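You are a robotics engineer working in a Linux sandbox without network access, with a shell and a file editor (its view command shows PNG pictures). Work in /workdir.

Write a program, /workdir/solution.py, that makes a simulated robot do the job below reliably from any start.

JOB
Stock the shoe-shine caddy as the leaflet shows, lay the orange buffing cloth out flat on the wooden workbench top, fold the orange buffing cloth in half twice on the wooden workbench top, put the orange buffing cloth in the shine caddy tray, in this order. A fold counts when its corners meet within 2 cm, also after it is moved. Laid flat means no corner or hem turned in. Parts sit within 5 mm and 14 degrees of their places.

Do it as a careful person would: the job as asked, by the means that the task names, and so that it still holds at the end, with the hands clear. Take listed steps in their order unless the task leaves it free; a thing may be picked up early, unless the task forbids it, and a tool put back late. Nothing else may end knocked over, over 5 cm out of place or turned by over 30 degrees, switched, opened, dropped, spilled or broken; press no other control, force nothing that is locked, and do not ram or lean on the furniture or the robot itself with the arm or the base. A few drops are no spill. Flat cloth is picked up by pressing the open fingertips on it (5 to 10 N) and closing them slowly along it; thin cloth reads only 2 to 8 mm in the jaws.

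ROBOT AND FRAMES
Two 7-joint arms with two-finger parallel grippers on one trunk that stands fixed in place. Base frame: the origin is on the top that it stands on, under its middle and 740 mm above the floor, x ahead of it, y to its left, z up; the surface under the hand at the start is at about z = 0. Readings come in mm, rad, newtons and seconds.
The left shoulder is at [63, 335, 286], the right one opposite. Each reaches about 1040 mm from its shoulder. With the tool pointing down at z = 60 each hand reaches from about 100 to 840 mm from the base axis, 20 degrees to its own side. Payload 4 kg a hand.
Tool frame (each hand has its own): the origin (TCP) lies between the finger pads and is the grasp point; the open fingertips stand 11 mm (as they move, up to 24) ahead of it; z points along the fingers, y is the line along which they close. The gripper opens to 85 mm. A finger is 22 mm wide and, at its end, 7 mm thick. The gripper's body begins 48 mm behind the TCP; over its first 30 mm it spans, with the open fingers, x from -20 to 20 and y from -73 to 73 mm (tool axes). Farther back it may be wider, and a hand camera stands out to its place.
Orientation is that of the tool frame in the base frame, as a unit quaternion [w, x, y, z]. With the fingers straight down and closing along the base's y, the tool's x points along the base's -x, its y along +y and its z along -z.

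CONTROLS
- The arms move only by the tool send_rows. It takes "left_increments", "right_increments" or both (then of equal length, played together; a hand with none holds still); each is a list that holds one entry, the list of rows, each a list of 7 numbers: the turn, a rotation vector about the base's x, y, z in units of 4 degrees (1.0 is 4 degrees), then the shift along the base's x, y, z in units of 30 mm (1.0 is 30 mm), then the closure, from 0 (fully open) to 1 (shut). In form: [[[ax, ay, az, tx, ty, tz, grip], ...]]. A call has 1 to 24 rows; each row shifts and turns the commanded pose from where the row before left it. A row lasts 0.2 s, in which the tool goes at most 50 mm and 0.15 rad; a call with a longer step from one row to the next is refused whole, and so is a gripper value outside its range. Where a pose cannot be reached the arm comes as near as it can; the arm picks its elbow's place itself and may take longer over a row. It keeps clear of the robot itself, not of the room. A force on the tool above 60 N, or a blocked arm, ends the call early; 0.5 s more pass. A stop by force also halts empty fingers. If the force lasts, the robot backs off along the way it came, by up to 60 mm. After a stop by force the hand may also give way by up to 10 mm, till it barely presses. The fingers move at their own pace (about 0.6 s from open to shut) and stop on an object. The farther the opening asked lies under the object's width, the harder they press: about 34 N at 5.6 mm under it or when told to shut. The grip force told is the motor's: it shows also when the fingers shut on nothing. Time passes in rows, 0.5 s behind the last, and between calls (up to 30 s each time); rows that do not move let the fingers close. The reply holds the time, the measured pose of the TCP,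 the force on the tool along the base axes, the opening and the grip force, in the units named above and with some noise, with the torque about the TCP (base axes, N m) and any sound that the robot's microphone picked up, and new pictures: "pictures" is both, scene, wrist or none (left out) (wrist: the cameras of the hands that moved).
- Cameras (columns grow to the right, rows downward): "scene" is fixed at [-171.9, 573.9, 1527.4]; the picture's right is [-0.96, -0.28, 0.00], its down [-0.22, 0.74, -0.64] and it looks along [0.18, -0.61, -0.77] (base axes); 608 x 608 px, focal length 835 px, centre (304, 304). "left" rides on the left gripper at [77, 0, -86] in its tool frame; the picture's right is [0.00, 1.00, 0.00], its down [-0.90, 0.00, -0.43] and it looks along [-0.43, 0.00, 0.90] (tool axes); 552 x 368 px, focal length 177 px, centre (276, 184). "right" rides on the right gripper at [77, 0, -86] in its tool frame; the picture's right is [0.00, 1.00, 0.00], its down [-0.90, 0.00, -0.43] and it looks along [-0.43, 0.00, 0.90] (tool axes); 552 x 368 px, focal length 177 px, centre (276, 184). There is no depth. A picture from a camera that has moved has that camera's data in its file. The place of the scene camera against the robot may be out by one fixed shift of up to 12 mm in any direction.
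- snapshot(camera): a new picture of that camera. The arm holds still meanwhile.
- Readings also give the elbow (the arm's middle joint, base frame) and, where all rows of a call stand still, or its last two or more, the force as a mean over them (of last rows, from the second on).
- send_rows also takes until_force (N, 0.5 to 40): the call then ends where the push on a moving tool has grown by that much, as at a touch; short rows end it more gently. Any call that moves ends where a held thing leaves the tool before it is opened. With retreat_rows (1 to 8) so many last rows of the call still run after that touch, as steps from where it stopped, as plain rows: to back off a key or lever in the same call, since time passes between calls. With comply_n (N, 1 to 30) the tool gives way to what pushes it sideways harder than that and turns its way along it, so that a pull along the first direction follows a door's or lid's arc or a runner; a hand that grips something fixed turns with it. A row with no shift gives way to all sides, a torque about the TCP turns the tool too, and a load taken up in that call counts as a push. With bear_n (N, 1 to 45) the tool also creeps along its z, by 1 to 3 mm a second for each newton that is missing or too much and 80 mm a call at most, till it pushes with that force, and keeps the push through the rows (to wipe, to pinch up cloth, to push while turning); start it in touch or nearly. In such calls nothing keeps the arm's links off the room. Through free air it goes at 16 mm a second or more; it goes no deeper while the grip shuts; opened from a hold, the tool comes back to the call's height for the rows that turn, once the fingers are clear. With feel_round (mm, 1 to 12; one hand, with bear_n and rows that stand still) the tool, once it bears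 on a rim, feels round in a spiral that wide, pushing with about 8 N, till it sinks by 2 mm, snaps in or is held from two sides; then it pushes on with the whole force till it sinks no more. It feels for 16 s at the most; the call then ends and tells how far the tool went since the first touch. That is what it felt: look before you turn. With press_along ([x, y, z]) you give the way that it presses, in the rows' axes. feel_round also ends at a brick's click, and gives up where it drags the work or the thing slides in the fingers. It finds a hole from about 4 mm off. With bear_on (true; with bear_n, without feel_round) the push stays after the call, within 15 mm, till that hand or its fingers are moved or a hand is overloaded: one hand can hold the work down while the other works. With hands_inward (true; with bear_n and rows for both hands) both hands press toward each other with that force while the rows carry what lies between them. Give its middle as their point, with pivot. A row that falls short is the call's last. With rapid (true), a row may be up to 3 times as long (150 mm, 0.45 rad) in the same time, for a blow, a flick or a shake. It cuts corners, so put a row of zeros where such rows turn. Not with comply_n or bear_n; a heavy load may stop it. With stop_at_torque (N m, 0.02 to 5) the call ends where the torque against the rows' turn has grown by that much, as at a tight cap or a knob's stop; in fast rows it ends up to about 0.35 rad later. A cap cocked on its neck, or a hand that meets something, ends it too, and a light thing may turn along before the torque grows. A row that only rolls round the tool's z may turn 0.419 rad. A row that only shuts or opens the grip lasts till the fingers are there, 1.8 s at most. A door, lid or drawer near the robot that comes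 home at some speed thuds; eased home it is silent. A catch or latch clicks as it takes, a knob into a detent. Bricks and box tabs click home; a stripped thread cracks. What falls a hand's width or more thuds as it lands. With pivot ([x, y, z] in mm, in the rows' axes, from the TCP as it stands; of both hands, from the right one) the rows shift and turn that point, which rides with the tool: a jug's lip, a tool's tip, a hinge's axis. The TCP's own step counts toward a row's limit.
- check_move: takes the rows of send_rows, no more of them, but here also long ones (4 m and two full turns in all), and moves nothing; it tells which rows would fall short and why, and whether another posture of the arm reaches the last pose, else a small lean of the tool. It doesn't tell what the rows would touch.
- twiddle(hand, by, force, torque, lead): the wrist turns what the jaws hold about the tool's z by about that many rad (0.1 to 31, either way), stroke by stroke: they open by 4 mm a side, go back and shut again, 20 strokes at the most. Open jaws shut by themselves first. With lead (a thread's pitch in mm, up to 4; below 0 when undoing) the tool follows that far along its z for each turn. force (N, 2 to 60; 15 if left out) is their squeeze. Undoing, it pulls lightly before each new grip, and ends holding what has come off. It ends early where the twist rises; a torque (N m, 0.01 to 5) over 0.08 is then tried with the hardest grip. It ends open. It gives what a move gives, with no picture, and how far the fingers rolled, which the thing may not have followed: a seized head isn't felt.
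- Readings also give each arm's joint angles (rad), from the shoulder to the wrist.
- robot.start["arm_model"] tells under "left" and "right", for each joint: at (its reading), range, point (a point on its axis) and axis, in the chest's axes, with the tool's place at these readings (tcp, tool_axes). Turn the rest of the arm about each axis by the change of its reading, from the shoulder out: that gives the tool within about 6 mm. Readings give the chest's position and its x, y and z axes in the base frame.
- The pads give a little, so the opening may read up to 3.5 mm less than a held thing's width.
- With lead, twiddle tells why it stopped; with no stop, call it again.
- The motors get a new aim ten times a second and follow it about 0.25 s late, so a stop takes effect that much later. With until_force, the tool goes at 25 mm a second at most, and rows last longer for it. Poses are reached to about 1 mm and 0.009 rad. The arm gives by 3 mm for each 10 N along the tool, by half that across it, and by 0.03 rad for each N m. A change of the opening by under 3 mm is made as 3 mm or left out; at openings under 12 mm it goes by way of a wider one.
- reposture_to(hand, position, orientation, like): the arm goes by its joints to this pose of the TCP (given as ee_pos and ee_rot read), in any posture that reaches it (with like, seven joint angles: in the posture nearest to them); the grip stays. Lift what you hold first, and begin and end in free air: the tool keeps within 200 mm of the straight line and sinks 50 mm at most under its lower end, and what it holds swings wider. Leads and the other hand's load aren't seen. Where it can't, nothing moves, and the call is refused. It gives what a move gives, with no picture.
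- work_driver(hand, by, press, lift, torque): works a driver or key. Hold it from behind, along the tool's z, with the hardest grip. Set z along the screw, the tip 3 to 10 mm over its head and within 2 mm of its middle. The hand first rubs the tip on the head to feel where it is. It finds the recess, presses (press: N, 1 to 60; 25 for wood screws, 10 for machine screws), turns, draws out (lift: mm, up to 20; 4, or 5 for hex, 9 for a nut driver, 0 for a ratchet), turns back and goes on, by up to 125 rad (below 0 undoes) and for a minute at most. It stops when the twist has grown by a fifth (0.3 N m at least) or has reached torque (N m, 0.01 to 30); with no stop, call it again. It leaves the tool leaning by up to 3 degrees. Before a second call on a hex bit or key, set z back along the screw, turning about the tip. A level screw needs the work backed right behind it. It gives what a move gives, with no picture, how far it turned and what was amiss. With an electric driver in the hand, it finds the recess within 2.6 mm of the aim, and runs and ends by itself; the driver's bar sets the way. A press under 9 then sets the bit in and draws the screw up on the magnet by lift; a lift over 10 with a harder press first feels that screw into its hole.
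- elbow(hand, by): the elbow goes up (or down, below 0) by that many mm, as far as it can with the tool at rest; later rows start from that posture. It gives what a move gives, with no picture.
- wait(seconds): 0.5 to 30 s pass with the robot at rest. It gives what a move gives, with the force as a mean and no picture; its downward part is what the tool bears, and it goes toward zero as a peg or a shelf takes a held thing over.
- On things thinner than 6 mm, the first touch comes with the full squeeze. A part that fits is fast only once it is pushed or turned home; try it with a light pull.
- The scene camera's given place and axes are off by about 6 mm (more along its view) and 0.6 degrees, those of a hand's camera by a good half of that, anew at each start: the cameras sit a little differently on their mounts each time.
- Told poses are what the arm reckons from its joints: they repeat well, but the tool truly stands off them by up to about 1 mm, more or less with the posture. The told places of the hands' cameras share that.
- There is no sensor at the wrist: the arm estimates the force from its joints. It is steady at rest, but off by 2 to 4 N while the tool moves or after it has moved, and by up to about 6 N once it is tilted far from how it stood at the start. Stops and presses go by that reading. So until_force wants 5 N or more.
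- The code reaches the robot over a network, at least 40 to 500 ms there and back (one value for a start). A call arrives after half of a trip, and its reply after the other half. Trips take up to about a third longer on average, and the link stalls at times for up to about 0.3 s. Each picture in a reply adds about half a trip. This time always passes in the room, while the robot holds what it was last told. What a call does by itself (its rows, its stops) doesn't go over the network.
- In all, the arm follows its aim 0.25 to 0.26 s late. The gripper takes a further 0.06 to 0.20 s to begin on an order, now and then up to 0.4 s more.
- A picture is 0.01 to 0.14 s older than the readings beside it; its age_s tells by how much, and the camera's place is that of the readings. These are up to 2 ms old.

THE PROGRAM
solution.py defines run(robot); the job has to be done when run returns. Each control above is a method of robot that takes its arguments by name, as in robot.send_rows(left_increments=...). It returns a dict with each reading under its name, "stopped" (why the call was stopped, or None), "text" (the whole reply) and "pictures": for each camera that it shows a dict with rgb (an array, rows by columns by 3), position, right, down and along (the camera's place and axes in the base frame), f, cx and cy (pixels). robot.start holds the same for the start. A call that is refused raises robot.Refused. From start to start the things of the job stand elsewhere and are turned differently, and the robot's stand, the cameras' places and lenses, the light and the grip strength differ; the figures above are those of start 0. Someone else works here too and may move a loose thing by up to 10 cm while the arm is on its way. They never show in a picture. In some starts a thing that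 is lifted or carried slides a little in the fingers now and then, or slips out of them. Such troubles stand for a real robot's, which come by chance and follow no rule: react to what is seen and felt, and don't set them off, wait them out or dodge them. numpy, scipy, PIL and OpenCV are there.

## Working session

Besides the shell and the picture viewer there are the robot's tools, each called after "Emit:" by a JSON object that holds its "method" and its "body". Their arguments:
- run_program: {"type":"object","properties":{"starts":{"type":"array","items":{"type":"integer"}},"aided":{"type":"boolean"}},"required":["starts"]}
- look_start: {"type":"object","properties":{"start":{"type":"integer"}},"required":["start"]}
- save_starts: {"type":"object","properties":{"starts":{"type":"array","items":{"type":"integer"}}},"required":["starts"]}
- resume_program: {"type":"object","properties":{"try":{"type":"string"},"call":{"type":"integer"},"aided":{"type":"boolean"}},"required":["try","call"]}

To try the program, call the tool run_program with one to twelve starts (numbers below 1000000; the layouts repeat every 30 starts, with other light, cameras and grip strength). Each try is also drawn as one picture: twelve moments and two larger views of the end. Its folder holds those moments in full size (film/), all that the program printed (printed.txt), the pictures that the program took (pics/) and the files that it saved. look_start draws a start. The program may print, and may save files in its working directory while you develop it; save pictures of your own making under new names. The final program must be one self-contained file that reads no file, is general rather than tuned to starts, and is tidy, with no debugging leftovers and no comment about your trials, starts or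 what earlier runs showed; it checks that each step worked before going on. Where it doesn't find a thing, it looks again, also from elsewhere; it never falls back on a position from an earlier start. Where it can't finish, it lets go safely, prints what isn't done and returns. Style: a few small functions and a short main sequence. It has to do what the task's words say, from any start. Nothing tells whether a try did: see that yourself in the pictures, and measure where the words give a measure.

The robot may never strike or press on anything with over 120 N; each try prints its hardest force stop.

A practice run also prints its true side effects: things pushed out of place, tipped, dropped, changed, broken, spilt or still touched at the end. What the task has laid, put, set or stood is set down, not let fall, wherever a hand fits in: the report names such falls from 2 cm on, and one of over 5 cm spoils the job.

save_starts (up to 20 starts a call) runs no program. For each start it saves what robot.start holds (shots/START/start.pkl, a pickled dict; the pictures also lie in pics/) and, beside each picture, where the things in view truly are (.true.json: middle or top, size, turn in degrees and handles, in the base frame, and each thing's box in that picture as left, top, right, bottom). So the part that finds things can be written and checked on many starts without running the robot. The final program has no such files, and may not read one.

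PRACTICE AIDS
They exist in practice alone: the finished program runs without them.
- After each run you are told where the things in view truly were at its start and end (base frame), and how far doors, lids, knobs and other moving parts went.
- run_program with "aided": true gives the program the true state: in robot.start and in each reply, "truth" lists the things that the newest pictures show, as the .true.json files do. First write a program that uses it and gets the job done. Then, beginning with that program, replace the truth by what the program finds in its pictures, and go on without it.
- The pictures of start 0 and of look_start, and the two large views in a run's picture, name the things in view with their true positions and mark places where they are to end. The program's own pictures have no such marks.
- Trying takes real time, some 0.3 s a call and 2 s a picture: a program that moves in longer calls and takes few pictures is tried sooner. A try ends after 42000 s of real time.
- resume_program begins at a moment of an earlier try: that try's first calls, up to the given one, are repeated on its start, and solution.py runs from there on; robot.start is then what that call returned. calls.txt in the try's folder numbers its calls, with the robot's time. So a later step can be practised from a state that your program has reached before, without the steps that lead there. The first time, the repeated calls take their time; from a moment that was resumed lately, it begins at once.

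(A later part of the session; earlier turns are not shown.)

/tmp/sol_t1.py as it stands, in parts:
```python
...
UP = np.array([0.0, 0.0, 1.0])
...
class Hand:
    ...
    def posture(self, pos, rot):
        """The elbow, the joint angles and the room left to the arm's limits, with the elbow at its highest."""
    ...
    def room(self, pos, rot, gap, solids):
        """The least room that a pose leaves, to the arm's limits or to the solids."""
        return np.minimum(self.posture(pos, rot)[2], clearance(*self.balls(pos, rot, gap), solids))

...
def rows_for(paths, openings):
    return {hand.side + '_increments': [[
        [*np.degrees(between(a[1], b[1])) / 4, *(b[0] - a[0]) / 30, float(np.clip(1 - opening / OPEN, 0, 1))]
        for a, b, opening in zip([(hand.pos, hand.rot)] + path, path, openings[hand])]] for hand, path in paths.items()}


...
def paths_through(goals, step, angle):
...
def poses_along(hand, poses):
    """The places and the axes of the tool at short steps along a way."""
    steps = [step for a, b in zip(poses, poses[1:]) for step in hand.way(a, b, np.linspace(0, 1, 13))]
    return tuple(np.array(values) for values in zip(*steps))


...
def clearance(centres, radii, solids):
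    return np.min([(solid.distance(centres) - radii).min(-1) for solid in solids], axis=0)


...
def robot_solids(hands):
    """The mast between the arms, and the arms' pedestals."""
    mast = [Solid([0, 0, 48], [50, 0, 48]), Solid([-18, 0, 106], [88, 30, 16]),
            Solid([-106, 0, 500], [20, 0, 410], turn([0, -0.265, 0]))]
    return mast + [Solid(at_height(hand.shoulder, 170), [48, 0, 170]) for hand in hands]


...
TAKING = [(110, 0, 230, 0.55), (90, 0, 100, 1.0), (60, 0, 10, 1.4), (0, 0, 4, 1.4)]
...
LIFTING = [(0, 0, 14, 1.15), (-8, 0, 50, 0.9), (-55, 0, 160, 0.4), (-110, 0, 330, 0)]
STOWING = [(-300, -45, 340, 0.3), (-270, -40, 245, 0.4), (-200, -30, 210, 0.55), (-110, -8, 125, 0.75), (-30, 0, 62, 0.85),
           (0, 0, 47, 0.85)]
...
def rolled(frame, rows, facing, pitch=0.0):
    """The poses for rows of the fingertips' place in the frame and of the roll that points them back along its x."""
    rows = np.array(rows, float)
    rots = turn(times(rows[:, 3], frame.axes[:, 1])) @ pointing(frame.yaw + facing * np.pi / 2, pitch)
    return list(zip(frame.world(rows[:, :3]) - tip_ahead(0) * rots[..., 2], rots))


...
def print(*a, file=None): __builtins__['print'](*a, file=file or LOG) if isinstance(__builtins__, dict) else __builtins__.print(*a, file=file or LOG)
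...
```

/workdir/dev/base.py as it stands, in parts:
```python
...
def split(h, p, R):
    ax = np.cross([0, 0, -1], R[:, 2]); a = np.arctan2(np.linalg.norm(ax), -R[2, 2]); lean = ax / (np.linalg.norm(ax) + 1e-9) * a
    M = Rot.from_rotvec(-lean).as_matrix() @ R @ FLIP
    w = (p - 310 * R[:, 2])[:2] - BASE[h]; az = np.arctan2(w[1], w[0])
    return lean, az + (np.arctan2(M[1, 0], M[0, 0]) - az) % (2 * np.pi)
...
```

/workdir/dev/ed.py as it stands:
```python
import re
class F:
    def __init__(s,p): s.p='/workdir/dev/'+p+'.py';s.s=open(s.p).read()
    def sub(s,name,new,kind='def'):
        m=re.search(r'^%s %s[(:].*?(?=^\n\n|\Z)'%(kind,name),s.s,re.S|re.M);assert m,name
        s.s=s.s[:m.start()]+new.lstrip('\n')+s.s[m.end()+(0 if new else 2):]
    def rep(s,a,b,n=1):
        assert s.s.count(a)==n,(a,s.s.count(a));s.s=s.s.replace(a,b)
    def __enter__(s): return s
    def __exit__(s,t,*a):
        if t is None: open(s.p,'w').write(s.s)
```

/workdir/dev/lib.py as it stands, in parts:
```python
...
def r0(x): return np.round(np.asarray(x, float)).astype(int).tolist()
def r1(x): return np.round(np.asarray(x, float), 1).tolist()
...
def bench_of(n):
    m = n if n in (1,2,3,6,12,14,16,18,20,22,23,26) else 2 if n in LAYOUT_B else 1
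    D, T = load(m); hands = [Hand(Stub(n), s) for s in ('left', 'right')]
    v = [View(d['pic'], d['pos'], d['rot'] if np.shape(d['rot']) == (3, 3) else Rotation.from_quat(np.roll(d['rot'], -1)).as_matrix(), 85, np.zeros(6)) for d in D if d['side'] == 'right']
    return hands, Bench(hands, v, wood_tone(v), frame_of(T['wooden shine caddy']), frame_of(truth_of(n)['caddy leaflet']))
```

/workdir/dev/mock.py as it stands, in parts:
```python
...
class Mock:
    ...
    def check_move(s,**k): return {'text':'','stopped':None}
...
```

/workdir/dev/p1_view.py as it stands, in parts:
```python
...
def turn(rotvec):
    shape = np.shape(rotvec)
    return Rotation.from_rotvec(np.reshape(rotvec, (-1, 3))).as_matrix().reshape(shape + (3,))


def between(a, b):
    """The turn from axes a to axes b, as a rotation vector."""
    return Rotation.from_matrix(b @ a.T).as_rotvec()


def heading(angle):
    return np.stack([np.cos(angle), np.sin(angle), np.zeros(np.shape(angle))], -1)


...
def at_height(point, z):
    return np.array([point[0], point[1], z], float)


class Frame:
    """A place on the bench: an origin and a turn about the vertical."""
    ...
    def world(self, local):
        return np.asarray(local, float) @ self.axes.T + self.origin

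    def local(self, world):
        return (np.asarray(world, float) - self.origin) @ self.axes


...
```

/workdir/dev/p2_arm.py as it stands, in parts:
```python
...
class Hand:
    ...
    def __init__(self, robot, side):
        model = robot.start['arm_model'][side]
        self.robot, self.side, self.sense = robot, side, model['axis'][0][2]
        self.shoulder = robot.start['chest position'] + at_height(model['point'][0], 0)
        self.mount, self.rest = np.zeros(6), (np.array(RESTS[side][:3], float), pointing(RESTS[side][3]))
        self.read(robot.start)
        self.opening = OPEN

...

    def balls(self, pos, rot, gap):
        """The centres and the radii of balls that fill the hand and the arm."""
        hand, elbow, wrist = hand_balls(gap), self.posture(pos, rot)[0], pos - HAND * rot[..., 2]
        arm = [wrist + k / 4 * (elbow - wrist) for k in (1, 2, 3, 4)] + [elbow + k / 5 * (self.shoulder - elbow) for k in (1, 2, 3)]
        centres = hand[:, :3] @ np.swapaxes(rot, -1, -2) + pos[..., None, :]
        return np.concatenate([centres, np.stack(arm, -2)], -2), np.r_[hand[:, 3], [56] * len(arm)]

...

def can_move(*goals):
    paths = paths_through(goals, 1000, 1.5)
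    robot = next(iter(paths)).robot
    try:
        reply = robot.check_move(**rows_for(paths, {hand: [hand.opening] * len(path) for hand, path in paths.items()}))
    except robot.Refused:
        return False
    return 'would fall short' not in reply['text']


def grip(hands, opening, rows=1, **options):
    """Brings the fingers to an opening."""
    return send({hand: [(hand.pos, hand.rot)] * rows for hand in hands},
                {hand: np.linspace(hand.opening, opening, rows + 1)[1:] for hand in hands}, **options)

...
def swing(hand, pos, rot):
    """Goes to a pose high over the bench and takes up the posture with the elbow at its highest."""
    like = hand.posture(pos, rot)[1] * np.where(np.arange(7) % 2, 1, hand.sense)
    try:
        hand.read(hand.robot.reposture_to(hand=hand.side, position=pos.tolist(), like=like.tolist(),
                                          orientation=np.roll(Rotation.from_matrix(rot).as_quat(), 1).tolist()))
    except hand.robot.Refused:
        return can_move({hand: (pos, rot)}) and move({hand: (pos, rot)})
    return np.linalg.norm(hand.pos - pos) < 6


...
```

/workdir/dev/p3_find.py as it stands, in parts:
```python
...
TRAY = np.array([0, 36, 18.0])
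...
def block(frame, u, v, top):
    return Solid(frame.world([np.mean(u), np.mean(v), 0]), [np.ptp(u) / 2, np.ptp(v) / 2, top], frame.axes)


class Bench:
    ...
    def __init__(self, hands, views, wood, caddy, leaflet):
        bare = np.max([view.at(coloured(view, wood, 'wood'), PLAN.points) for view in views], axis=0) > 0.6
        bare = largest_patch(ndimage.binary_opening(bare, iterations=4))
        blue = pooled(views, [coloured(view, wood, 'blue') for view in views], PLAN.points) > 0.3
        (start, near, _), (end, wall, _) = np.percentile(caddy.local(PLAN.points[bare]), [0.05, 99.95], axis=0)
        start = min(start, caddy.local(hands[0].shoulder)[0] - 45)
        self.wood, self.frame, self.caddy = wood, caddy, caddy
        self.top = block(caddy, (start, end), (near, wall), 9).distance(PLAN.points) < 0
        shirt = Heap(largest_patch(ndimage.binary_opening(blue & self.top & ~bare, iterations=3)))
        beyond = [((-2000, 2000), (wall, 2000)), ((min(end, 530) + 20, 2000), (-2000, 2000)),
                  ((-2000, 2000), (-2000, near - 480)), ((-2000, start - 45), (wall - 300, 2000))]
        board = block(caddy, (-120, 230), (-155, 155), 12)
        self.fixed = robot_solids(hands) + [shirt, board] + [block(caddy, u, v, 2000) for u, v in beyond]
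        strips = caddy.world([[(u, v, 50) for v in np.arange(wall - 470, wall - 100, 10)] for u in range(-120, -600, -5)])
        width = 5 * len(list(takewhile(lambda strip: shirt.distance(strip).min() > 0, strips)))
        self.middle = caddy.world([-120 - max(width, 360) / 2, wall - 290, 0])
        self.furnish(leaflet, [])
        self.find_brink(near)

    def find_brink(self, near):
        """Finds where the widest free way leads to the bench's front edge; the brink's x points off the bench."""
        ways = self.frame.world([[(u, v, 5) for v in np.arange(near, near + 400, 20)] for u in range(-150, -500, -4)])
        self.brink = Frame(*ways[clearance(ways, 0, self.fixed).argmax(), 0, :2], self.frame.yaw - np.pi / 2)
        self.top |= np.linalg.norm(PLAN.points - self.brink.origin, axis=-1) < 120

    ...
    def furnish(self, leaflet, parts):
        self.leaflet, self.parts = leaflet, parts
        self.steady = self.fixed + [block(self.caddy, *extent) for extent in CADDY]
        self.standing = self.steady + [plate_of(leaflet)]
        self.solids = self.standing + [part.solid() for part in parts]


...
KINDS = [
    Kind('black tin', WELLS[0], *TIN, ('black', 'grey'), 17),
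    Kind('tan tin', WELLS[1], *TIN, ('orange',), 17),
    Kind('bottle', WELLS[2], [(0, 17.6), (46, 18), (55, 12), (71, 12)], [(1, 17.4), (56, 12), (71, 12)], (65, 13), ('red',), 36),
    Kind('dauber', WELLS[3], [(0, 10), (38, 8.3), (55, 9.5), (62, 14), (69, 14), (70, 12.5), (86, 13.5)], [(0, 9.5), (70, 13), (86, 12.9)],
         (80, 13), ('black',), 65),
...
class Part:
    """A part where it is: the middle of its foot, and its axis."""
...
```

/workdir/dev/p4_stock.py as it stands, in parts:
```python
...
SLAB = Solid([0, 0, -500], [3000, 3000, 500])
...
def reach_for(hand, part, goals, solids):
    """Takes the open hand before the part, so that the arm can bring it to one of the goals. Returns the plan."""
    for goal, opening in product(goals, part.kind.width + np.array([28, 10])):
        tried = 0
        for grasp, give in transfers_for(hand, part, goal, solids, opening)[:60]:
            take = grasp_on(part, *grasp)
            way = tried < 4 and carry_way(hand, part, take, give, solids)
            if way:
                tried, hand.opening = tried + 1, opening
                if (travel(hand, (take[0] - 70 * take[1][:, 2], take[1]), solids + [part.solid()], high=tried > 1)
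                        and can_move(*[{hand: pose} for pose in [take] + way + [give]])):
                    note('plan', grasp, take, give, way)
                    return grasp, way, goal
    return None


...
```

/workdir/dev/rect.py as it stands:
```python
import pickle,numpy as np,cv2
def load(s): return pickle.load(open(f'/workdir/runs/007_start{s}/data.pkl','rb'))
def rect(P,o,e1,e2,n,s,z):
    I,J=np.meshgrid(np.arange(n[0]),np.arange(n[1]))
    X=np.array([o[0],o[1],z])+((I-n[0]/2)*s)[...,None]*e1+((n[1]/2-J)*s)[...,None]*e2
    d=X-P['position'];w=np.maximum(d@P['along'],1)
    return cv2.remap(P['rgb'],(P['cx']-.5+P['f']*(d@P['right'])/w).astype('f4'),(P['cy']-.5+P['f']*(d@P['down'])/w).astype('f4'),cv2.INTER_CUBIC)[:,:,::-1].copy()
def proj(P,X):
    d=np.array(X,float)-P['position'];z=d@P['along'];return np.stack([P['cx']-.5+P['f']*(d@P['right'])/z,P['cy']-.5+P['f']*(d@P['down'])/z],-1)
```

```bash
cd /workdir/dev; cat > /tmp/e1.py <<'E'
import sys; sys.path.insert(0,'/workdir/dev')
from ed import F
with F('p2_arm') as f:
    f.rep('''        model = robot.start['arm_model'][side]
        self.robot, self.side, self.sense = robot, side, model['axis'][0][2]
        self.shoulder = robot.start['chest position'] + at_height(model['point'][0], 0)
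''','''        self.robot, self.side, self.model, self.walls = robot, side, robot.start['arm_model'][side], []
        self.shoulder = robot.start['chest position'] + at_height(self.model['point'][0], 0)
''')
    f.rep('''    def balls(self, pos, rot, gap):''','''    def elbows(self, path):
        """Where the elbow drifts while the tool follows a path, the joints turning as little as they can."""
        joints, model, elbows = np.array(self.joints, float), self.model, []
        for goal, aim in path + path[-1:]:
            origin, rot, points, axes = self.robot.start['chest position'], np.eye(3), [], []
            for axis, point, angle in zip(model['axis'], model['point'], joints - model['at']):
                points, axes = points + [origin + rot @ point], axes + [rot @ axis]
                rot = turn(angle * axes[-1]) @ rot
                origin = points[-1] - rot @ point
            pos, rot = origin + rot @ model['tcp'], rot @ np.transpose(model['tool_axes'])
            slopes = np.c_[np.cross(axes, pos - points), np.multiply(axes, 300)]
            joints += slopes @ np.linalg.solve(slopes.T @ slopes + 100 * np.eye(6), np.r_[goal - pos, 300 * between(rot, aim)])
            joints = np.clip(joints, *np.transpose(model['range']))
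            elbows.append(points[3])
        return np.array(elbows)

    def balls(self, pos, rot, gap):''')
    f.rep("hand.sense)","hand.model['axis'][0][2])")
    f.sub('can_move','''
def can_move(*goals):
    """Whether the arms can follow the goals, with their elbows clear of the walls."""
    for hand, path in paths_through(goals, 20, 0.07).items():
        if hand.walls and clearance(hand.elbows(path), 58, hand.walls) < 0:
            return False
    paths = paths_through(goals, 1000, 1.5)
    robot = next(iter(paths)).robot
    try:
        reply = robot.check_move(**rows_for(paths, {hand: [hand.opening] * len(path) for hand, path in paths.items()}))
    except robot.Refused:
        return False
    return 'would fall short' not in reply['text']
''')
with F('p3_find') as f:
    f.rep('''        board = block(caddy, (-120, 230), (-155, 155), 12)
        self.fixed = robot_solids(hands) + [shirt, board] + [block(caddy, u, v, 2000) for u, v in beyond]
''','''        board, walls = block(caddy, (-120, 230), (-155, 155), 12), [block(caddy, u, v, 2000) for u, v in beyond]
        self.fixed = robot_solids(hands) + [shirt, board] + walls
        for hand in hands:
            hand.walls = walls
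''')
E
python3 /tmp/e1.py; cat > t_el.py <<'E'
from lib import *
import re,ast
for s in (32,36,42,34,27):
    hands,b=bench_of(s%30); H=dict(zip('lr',hands)); out=[]
    for l in open(f'/workdir/runs/057_start{s}/moves.txt'):
        if l[0]=='#': continue
        for h,pos,q in re.findall(r" ([lr])(\[[^]]*\]) F\[[^]]*\] g\S+ q(\[[^]]*\])",l):
            hand=H[h]; hand.joints=ast.literal_eval(q); e=hand.elbows([(hand.pos,hand.rot)])[:1]
            out.append((round(float(clearance(e,0,hand.walls))),h,l.split()[1],l.split()[2]))
    print(s,sorted(out)[:10])
E
python3 t_el.py
```

```text
32 [(67, 'l', '826.5', 'lay_down<fold_once'), (67, 'l', '829.8', 'lay_down<fold_once'), (83, 'l', '831.0', 'lay_down<fold_once'), (91, 'l', '1080.8', 'swing<stand_by'), (91, 'l', '977.0', 'swing<stand_by'), (92, 'l', '1038.8', 'swing<stand_by'), (92, 'l', '1297.0', 'swing<stand_by'), (92, 'l', '5.5', 'swing<stand_by'), (92, 'l', '675.5', 'swing<stand_by'), (92, 'l', '736.4', 'swing<stand_by')]
36 [(93, 'l', '1084.9', 'rise<fold_once'), (100, 'l', '2003.9', 'swing<stand_by'), (100, 'l', '2137.0', 'swing<stand_by'), (100, 'l', '2185.0', 'swing<stand_by'), (100, 'l', '732.4', 'swing<stand_by'), (100, 'l', '950.5', 'swing<stand_by'), (101, 'l', '1022.6', 'swing<stand_by'), (101, 'l', '1100.8', 'swing<stand_by'), (101, 'l', '1248.6', 'swing<stand_by'), (101, 'l', '1636.1', 'swing<stand_by')]
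42 [(91, 'l', '1542.1', 'swing<stand_by'), (91, 'l', '729.4', 'swing<stand_by'), (91, 'l', '804.0', 'swing<stand_by'), (92, 'l', '1148.5', 'swing<stand_by'), (92, 'l', '1232.9', 'swing<stand_by'), (92, 'l', '1375.4', 'swing<stand_by'), (92, 'l', '1444.9', 'swing<stand_by'), (92, 'l', '1496.8', 'swing<stand_by'), (92, 'l', '1688.5', 'swing<stand_by'), (92, 'l', '1757.0', 'swing<stand_by')]
34 [(215, 'r', '1400.0', 'follow<take_by_faces'), (215, 'r', '1402.6', 'take_by_faces<fold_again'), (215, 'r', '1551.2', 'follow<take_by_faces'), (215, 'r', '1555.0', 'take_by_faces<stow'), (230, 'l', '1228.5', 'swing<get_ready'), (250, 'l', '1112.5', 'rise<flatten'), (253, 'l', '934.4', 'rise<flatten'), (280, 'l', '1240.5', 'rise<tug'), (280, 'l', '833.0', 'tauten<lay_down'), (286, 'l', '1090.4', 'lay_down<flatten')]
27 [(222, 'l', '1541.1', 'swing<get_ready'), (232, 'l', '1544.2', 'press_on<pinch_up'), (232, 'l', '1545.7', 'press_on<pinch_up'), (232, 'l', '1554.3', 'stroke<pinch_up'), (232, 'l', '1555.4', 'pinch_up<lay_down'), (250, 'l', '1384.6', 'rise<flatten'), (250, 'l', '2011.5', 'rise<flatten'), (250, 'l', '610.4', 'rise<flatten'), (250, 'l', '749.6', 'rise<flatten'), (252, 'l', '1782.1', 'lay_down<flatten')]
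```

```bash
cd /workdir/dev; cat > /tmp/e1.py <<'E'
import sys; sys.path.insert(0,'/workdir/dev')
from ed import F
with F('p2_arm') as f:
    f.rep('''        if hand.walls and clearance(hand.elbows(path), 58, hand.walls) < 0:
''','''        room = clearance(hand.elbows(path)[:, None], 80, hand.walls)
        if room.min() < min(room[0] - 3, 0):
''')
    f.rep("robot.start['arm_model'][side], []","robot.start['arm_model'][side], [SLAB]")
    f.rep("np.r_[hand[:, 3], [56] * len(arm)]","np.r_[hand[:, 3], 56, 56, 56, 70, 56, 56, 56]")
E
python3 /tmp/e1.py; cat > t_st.py <<'E'
from lib import *
for n in (2,6,12,22,24,29,1,4,8):
    hands,b=bench_of(n); r=hands[1]
    b.furnish(Frame(*b.caddy.world([170,345,0])[:2],b.caddy.yaw),[Part(k,b.caddy.world(k.well),UP) for k in KINDS]); b.find_brink(-203)
    frame=Frame(*b.brink.world([4,0,0])[:2],b.brink.yaw); tray=b.caddy.world(TRAY); print(n,'shoulder',r0(b.caddy.local(r.shoulder)),'brink',r0(b.caddy.local(frame.origin)))
    def show(tag,poses):
        pos,rot=poses_along(r,poses); P,R=map(np.array,zip(*poses))
        print('  ',tag,r0(r.room(pos,rot,10,b.solids).min()),r0(r.room(P,R,10,b.solids)),'q5',r1(r.posture(P,R)[1][:,4]),'q7',r1(r.posture(P,R)[1][:,6]))
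    for f in (1,-1): show(('take',f),rolled(frame,TAKING+LIFTING,f))
    for y in (135,45,-135,-45):
        yaw=b.caddy.yaw+np.radians(y); lane=Frame(*(tray+80*heading(yaw))[:2],yaw)
        for f in (1,-1):
            if n in (2,6,1) or r.room(*poses_along(r,rolled(lane,STOWING,f)),10,b.solids).min()>0: show((y,f),rolled(lane,STOWING,f))
E
python3 t_st.py
```

```text
2 shoulder [-409, -86, 286] brink [-242, -207, 0]
   ('take', 1) -4 [46, 43, 32, 61, 51, 41, 57, -4] q5 [-0.0, -0.1, -0.2, -0.2, -0.1, -0.1, -0.0, 0.0] q7 [-2.1, -1.9, -1.9, -1.8, -1.9, -2.0, -2.4, -3.1]
   ('take', -1) 14 [46, 43, 32, 61, 51, 41, 57, 14] q5 [-0.0, -0.1, -0.2, -0.2, -0.1, -0.1, -0.0, 0.0] q7 [1.0, 1.2, 1.3, 1.3, 1.3, 1.2, 0.8, 0.1]
   (135, 1) 9 [42, 44, 46, 41, 24, 9] q5 [0.0, 0.1, 0.4, 0.9, 0.9, 0.8] q7 [0.9, 0.7, 0.3, -0.6, -1.0, -1.0]
   (135, -1) 9 [42, 44, 24, 41, 24, 9] q5 [0.0, 0.1, 0.4, 0.9, 0.9, 0.8] q7 [-2.3, -2.5, -2.9, 2.5, 2.1, 2.1]
   (45, 1) -47 [57, 52, 42, 43, -2, -47] q5 [0.0, 0.0, 0.1, 0.1, 0.1, 0.2] q7 [-0.6, -0.8, -0.9, -1.1, -1.1, -1.0]
   (45, -1) -47 [57, 52, 42, 43, -2, -47] q5 [0.0, 0.0, 0.1, 0.1, 0.1, 0.2] q7 [2.5, 2.4, 2.2, 2.0, 2.0, 2.1]
   (-135, 1) -35 [43, 45, 51, 33, -27, -35] q5 [-0.0, -0.0, -0.0, 0.8, -2.3, -2.2] q7 [1.8, 1.8, 1.9, 1.5, -1.1, -0.9]
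   (-135, -1) -35 [43, 45, 51, 33, -27, -35] q5 [-0.0, -0.0, -0.0, 0.8, -2.3, -2.2] q7 [-1.3, -1.3, -1.2, -1.6, 2.1, 2.2]
   (-45, 1) -8 [-3, 33, 46, 40, 9, -8] q5 [-0.1, -0.1, -0.2, -0.3, -0.3, -0.3] q7 [-3.1, -2.8, -2.5, -2.3, -2.2, -2.2]
   (-45, -1) -8 [58, 55, 46, 40, 9, -8] q5 [-0.1, -0.1, -0.2, -0.3, -0.3, -0.3] q7 [0.1, 0.3, 0.6, 0.8, 0.9, 0.9]
6 shoulder [-409, -86, 286] brink [-242, -207, 0]
   ('take', 1) -3 [46, 43, 35, 61, 51, 41, 57, -3] q5 [-0.0, -0.1, -0.2, -0.2, -0.1, -0.1, -0.0, 0.0] q7 [-2.1, -1.9, -1.9, -1.8, -1.9, -2.0, -2.4, -3.1]
   ('take', -1) 14 [46, 43, 35, 61, 51, 41, 57, 14] q5 [-0.0, -0.1, -0.2, -0.2, -0.1, -0.1, -0.0, 0.0] q7 [1.0, 1.2, 1.3, 1.3, 1.3, 1.2, 0.8, 0.1]
   (135, 1) 9 [42, 44, 46, 42, 24, 9] q5 [0.0, 0.1, 0.4, 0.9, 0.9, 0.8] q7 [0.9, 0.7, 0.3, -0.6, -1.0, -1.0]
   (135, -1) 9 [42, 44, 25, 42, 24, 9] q5 [0.0, 0.1, 0.4, 0.9, 0.9, 0.8] q7 [-2.3, -2.5, -2.9, 2.5, 2.1, 2.1]
   (45, 1) -47 [57, 52, 42, 43, -2, -47] q5 [0.0, 0.0, 0.1, 0.1, 0.1, 0.2] q7 [-0.6, -0.8, -0.9, -1.1, -1.1, -1.0]
   (45, -1) -47 [57, 52, 42, 43, -2, -47] q5 [0.0, 0.0, 0.1, 0.1, 0.1, 0.2] q7 [2.5, 2.4, 2.2, 2.0, 2.0, 2.1]
   (-135, 1) -34 [43, 46, 51, 34, -26, -34] q5 [-0.0, -0.0, -0.0, 0.8, -2.3, -2.2] q7 [1.8, 1.8, 2.0, 1.5, -1.1, -1.0]
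   (-135, -1) -34 [43, 46, 51, 34, -26, -34] q5 [-0.0, -0.0, -0.0, 0.8, -2.3, -2.2] q7 [-1.3, -1.3, -1.2, -1.6, 2.1, 2.2]
   (-45, 1) -8 [-2, 34, 46, 41, 9, -8] q5 [-0.1, -0.1, -0.2, -0.3, -0.3, -0.3] q7 [-3.1, -2.8, -2.5, -2.3, -2.2, -2.2]
   (-45, -1) -8 [58, 55, 46, 41, 9, -8] q5 [-0.1, -0.1, -0.2, -0.3, -0.3, -0.3] q7 [0.1, 0.3, 0.6, 0.8, 0.9, 0.9]
12 shoulder [-409, -86, 286] brink [-242, -207, 0]
   ('take', 1) -4 [46, 43, 34, 61, 51, 41, 57, -4] q5 [-0.0, -0.1, -0.2, -0.2, -0.1, -0.1, -0.0, 0.0] q7 [-2.1, -1.9, -1.9, -1.8, -1.9, -2.0, -2.4, -3.1]
   ('take', -1) 14 [46, 43, 34, 61, 51, 41, 57, 14] q5 [-0.0, -0.1, -0.2, -0.2, -0.1, -0.1, -0.0, 0.0] q7 [1.0, 1.2, 1.3, 1.3, 1.3, 1.2, 0.8, 0.1]
   (135, 1) 9 [42, 43, 46, 41, 24, 9] q5 [0.0, 0.1, 0.4, 0.9, 0.9, 0.8] q7 [0.9, 0.7, 0.3, -0.6, -1.0, -1.0]
   (135, -1) 9 [42, 43, 25, 41, 24, 9] q5 [0.0, 0.1, 0.4, 0.9, 0.9, 0.8] q7 [-2.3, -2.5, -2.9, 2.5, 2.1, 2.1]
22 shoulder [-409, -86, 286] brink [-242, -207, 0]
   ('take', 1) -4 [46, 43, 36, 61, 51, 41, 57, -4] q5 [-0.0, -0.1, -0.2, -0.2, -0.1, -0.1, -0.0, 0.0] q7 [-2.1, -1.9, -1.9, -1.8, -1.9, -2.0, -2.4, -3.1]
   ('take', -1) 14 [46, 43, 36, 61, 51, 41, 57, 14] q5 [-0.0, -0.1, -0.2, -0.2, -0.1, -0.1, -0.0, 0.0] q7 [1.0, 1.2, 1.3, 1.3, 1.3, 1.2, 0.8, 0.1]
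   (135, 1) 9 [42, 44, 46, 42, 24, 9] q5 [0.0, 0.1, 0.4, 0.9, 0.9, 0.8] q7 [0.9, 0.7, 0.3, -0.6, -1.0, -1.0]
   (135, -1) 9 [42, 44, 24, 42, 24, 9] q5 [0.0, 0.1, 0.4, 0.9, 0.9, 0.8] q7 [-2.3, -2.5, -2.9, 2.5, 2.1, 2.1]
24 shoulder [-409, -86, 286] brink [-242, -207, 0]
   ('take', 1) -4 [46, 43, 32, 61, 51, 41, 57, -4] q5 [-0.0, -0.1, -0.2, -0.2, -0.1, -0.1, -0.0, 0.0] q7 [-2.1, -1.9, -1.9, -1.8, -1.9, -2.0, -2.4, -3.1]
   ('take', -1) 14 [46, 43, 32, 61, 51, 41, 57, 14] q5 [-0.0, -0.1, -0.2, -0.2, -0.1, -0.1, -0.0, 0.0] q7 [1.0, 1.2, 1.3, 1.3, 1.3, 1.2, 0.8, 0.1]
   (135, 1) 9 [42, 44, 46, 41, 24, 9] q5 [0.0, 0.1, 0.4, 0.9, 0.9, 0.8] q7 [0.9, 0.7, 0.3, -0.6, -1.0, -1.0]
   (135, -1) 9 [42, 44, 24, 41, 24, 9] q5 [0.0, 0.1, 0.4, 0.9, 0.9, 0.8] q7 [-2.3, -2.5, -2.9, 2.5, 2.1, 2.1]
29 shoulder [-409, -86, 286] brink [-242, -207, 0]
   ('take', 1) -4 [46, 43, 32, 61, 51, 41, 57, -4] q5 [-0.0, -0.1, -0.2, -0.2, -0.1, -0.1, -0.0, 0.0] q7 [-2.1, -1.9, -1.9, -1.8, -1.9, -2.0, -2.4, -3.1]
   ('take', -1) 14 [46, 43, 32, 61, 51, 41, 57, 14] q5 [-0.0, -0.1, -0.2, -0.2, -0.1, -0.1, -0.0, 0.0] q7 [1.0, 1.2, 1.3, 1.3, 1.3, 1.2, 0.8, 0.1]
   (135, 1) 9 [42, 44, 46, 42, 24, 9] q5 [0.0, 0.1, 0.4, 0.9, 0.9, 0.8] q7 [0.9, 0.7, 0.3, -0.6, -1.0, -1.0]
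   (135, -1) 9 [42, 44, 24, 42, 24, 9] q5 [0.0, 0.1, 0.4, 0.9, 0.9, 0.8] q7 [-2.3, -2.5, -2.9, 2.5, 2.1, 2.1]
1 shoulder [-205, -85, 286] brink [-370, -207, 0]
   ('take', 1) 14 [46, 43, 37, 61, 51, 41, 34, 14] q5 [0.0, 0.1, 0.1, 0.2, 0.1, 0.1, 0.0, 0.0] q7 [-1.0, -1.2, -1.3, -1.3, -1.3, -1.2, -0.8, -0.1]
   ('take', -1) -3 [46, 43, 37, 61, 51, 41, 57, -3] q5 [0.0, 0.1, 0.1, 0.2, 0.1, 0.1, 0.0, 0.0] q7 [2.1, 1.9, 1.9, 1.8, 1.9, 2.0, 2.4, 3.1]
   (135, 1) 9 [58, 58, 58, 45, 24, 9] q5 [0.0, 0.1, 0.4, 0.5, 0.4, 0.3] q7 [0.8, 0.5, -0.1, -1.0, -1.2, -1.1]
   (135, -1) 7 [58, 58, 7, 45, 24, 9] q5 [0.0, 0.1, 0.4, 0.5, 0.4, 0.3] q7 [-2.4, -2.7, 3.0, 2.2, 2.0, 2.0]
   (45, 1) 8 [8, 39, 56, 41, 24, 9] q5 [0.0, 0.0, 0.0, 0.0, 0.0, 0.0] q7 [-0.6, -0.9, -1.2, -1.4, -1.4, -1.4]
   (45, -1) 8 [8, 21, 56, 41, 24, 9] q5 [0.0, 0.0, 0.0, 0.0, 0.0, 0.0] q7 [2.5, 2.2, 2.0, 1.8, 1.7, 1.7]
   (-135, 1) -172 [57, 58, 32, -140, -151, -125] q5 [-0.0, -0.0, -0.0, 0.4, 0.3, 0.2] q7 [1.6, 1.6, 1.7, 2.4, -2.2, -2.1]
   (-135, -1) -172 [57, 58, 32, -140, -151, -125] q5 [-0.0, -0.0, -0.0, 0.4, 0.3, 0.2] q7 [-1.5, -1.5, -1.4, -0.8, 1.0, 1.0]
   (-45, 1) -8 [25, -4, 41, 43, 9, -8] q5 [-0.1, -0.2, -0.3, -0.3, -0.2, -0.2] q7 [2.6, 3.1, -2.6, -2.2, -2.0, -2.0]
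   (-45, -1) -8 [25, 36, 58, 43, 9, -8] q5 [-0.1, -0.2, -0.3, -0.3, -0.2, -0.2] q7 [-0.5, -0.1, 0.6, 1.0, 1.1, 1.1]
4 shoulder [-205, -85, 286] brink [-370, -207, 0]
   ('take', 1) 14 [46, 43, 37, 61, 51, 41, 34, 14] q5 [0.0, 0.1, 0.1, 0.2, 0.1, 0.1, 0.0, 0.0] q7 [-1.0, -1.2, -1.3, -1.3, -1.3, -1.2, -0.8, -0.1]
   ('take', -1) -3 [46, 43, 37, 61, 51, 41, 57, -3] q5 [0.0, 0.1, 0.1, 0.2, 0.1, 0.1, 0.0, 0.0] q7 [2.1, 1.9, 1.9, 1.8, 1.9, 2.0, 2.4, 3.1]
   (135, 1) 9 [58, 58, 58, 45, 24, 9] q5 [0.0, 0.1, 0.4, 0.5, 0.4, 0.3] q7 [0.8, 0.5, -0.1, -1.0, -1.2, -1.1]
   (135, -1) 7 [58, 58, 7, 45, 24, 9] q5 [0.0, 0.1, 0.4, 0.5, 0.4, 0.3] q7 [-2.4, -2.7, 3.0, 2.2, 2.0, 2.0]
   (45, 1) 8 [8, 39, 56, 40, 24, 9] q5 [0.0, 0.0, 0.0, 0.0, 0.0, 0.0] q7 [-0.6, -0.9, -1.2, -1.4, -1.4, -1.4]
   (45, -1) 8 [8, 21, 56, 40, 24, 9] q5 [0.0, 0.0, 0.0, 0.0, 0.0, 0.0] q7 [2.5, 2.2, 2.0, 1.8, 1.7, 1.7]
8 shoulder [-205, -85, 286] brink [-370, -207, 0]
   ('take', 1) 14 [46, 43, 37, 61, 51, 41, 34, 14] q5 [0.0, 0.1, 0.1, 0.2, 0.1, 0.1, 0.0, 0.0] q7 [-1.0, -1.2, -1.3, -1.3, -1.3, -1.2, -0.8, -0.1]
   ('take', -1) -3 [46, 43, 37, 61, 51, 41, 57, -3] q5 [0.0, 0.1, 0.1, 0.2, 0.1, 0.1, 0.0, 0.0] q7 [2.1, 1.9, 1.9, 1.8, 1.9, 2.0, 2.4, 3.1]
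   (135, 1) 9 [58, 58, 58, 45, 24, 9] q5 [0.0, 0.1, 0.4, 0.5, 0.4, 0.3] q7 [0.8, 0.5, -0.1, -1.0, -1.2, -1.1]
   (135, -1) 7 [58, 58, 7, 45, 24, 9] q5 [0.0, 0.1, 0.4, 0.5, 0.4, 0.3] q7 [-2.4, -2.7, 3.0, 2.2, 2.0, 2.0]
   (45, 1) 8 [8, 39, 56, 41, 24, 9] q5 [0.0, 0.0, 0.0, 0.0, 0.0, 0.0] q7 [-0.6, -0.9, -1.2, -1.4, -1.4, -1.4]
   (45, -1) 8 [8, 21, 56, 41, 24, 9] q5 [0.0, 0.0, 0.0, 0.0, 0.0, 0.0] q7 [2.5, 2.2, 2.0, 1.8, 1.7, 1.7]
```

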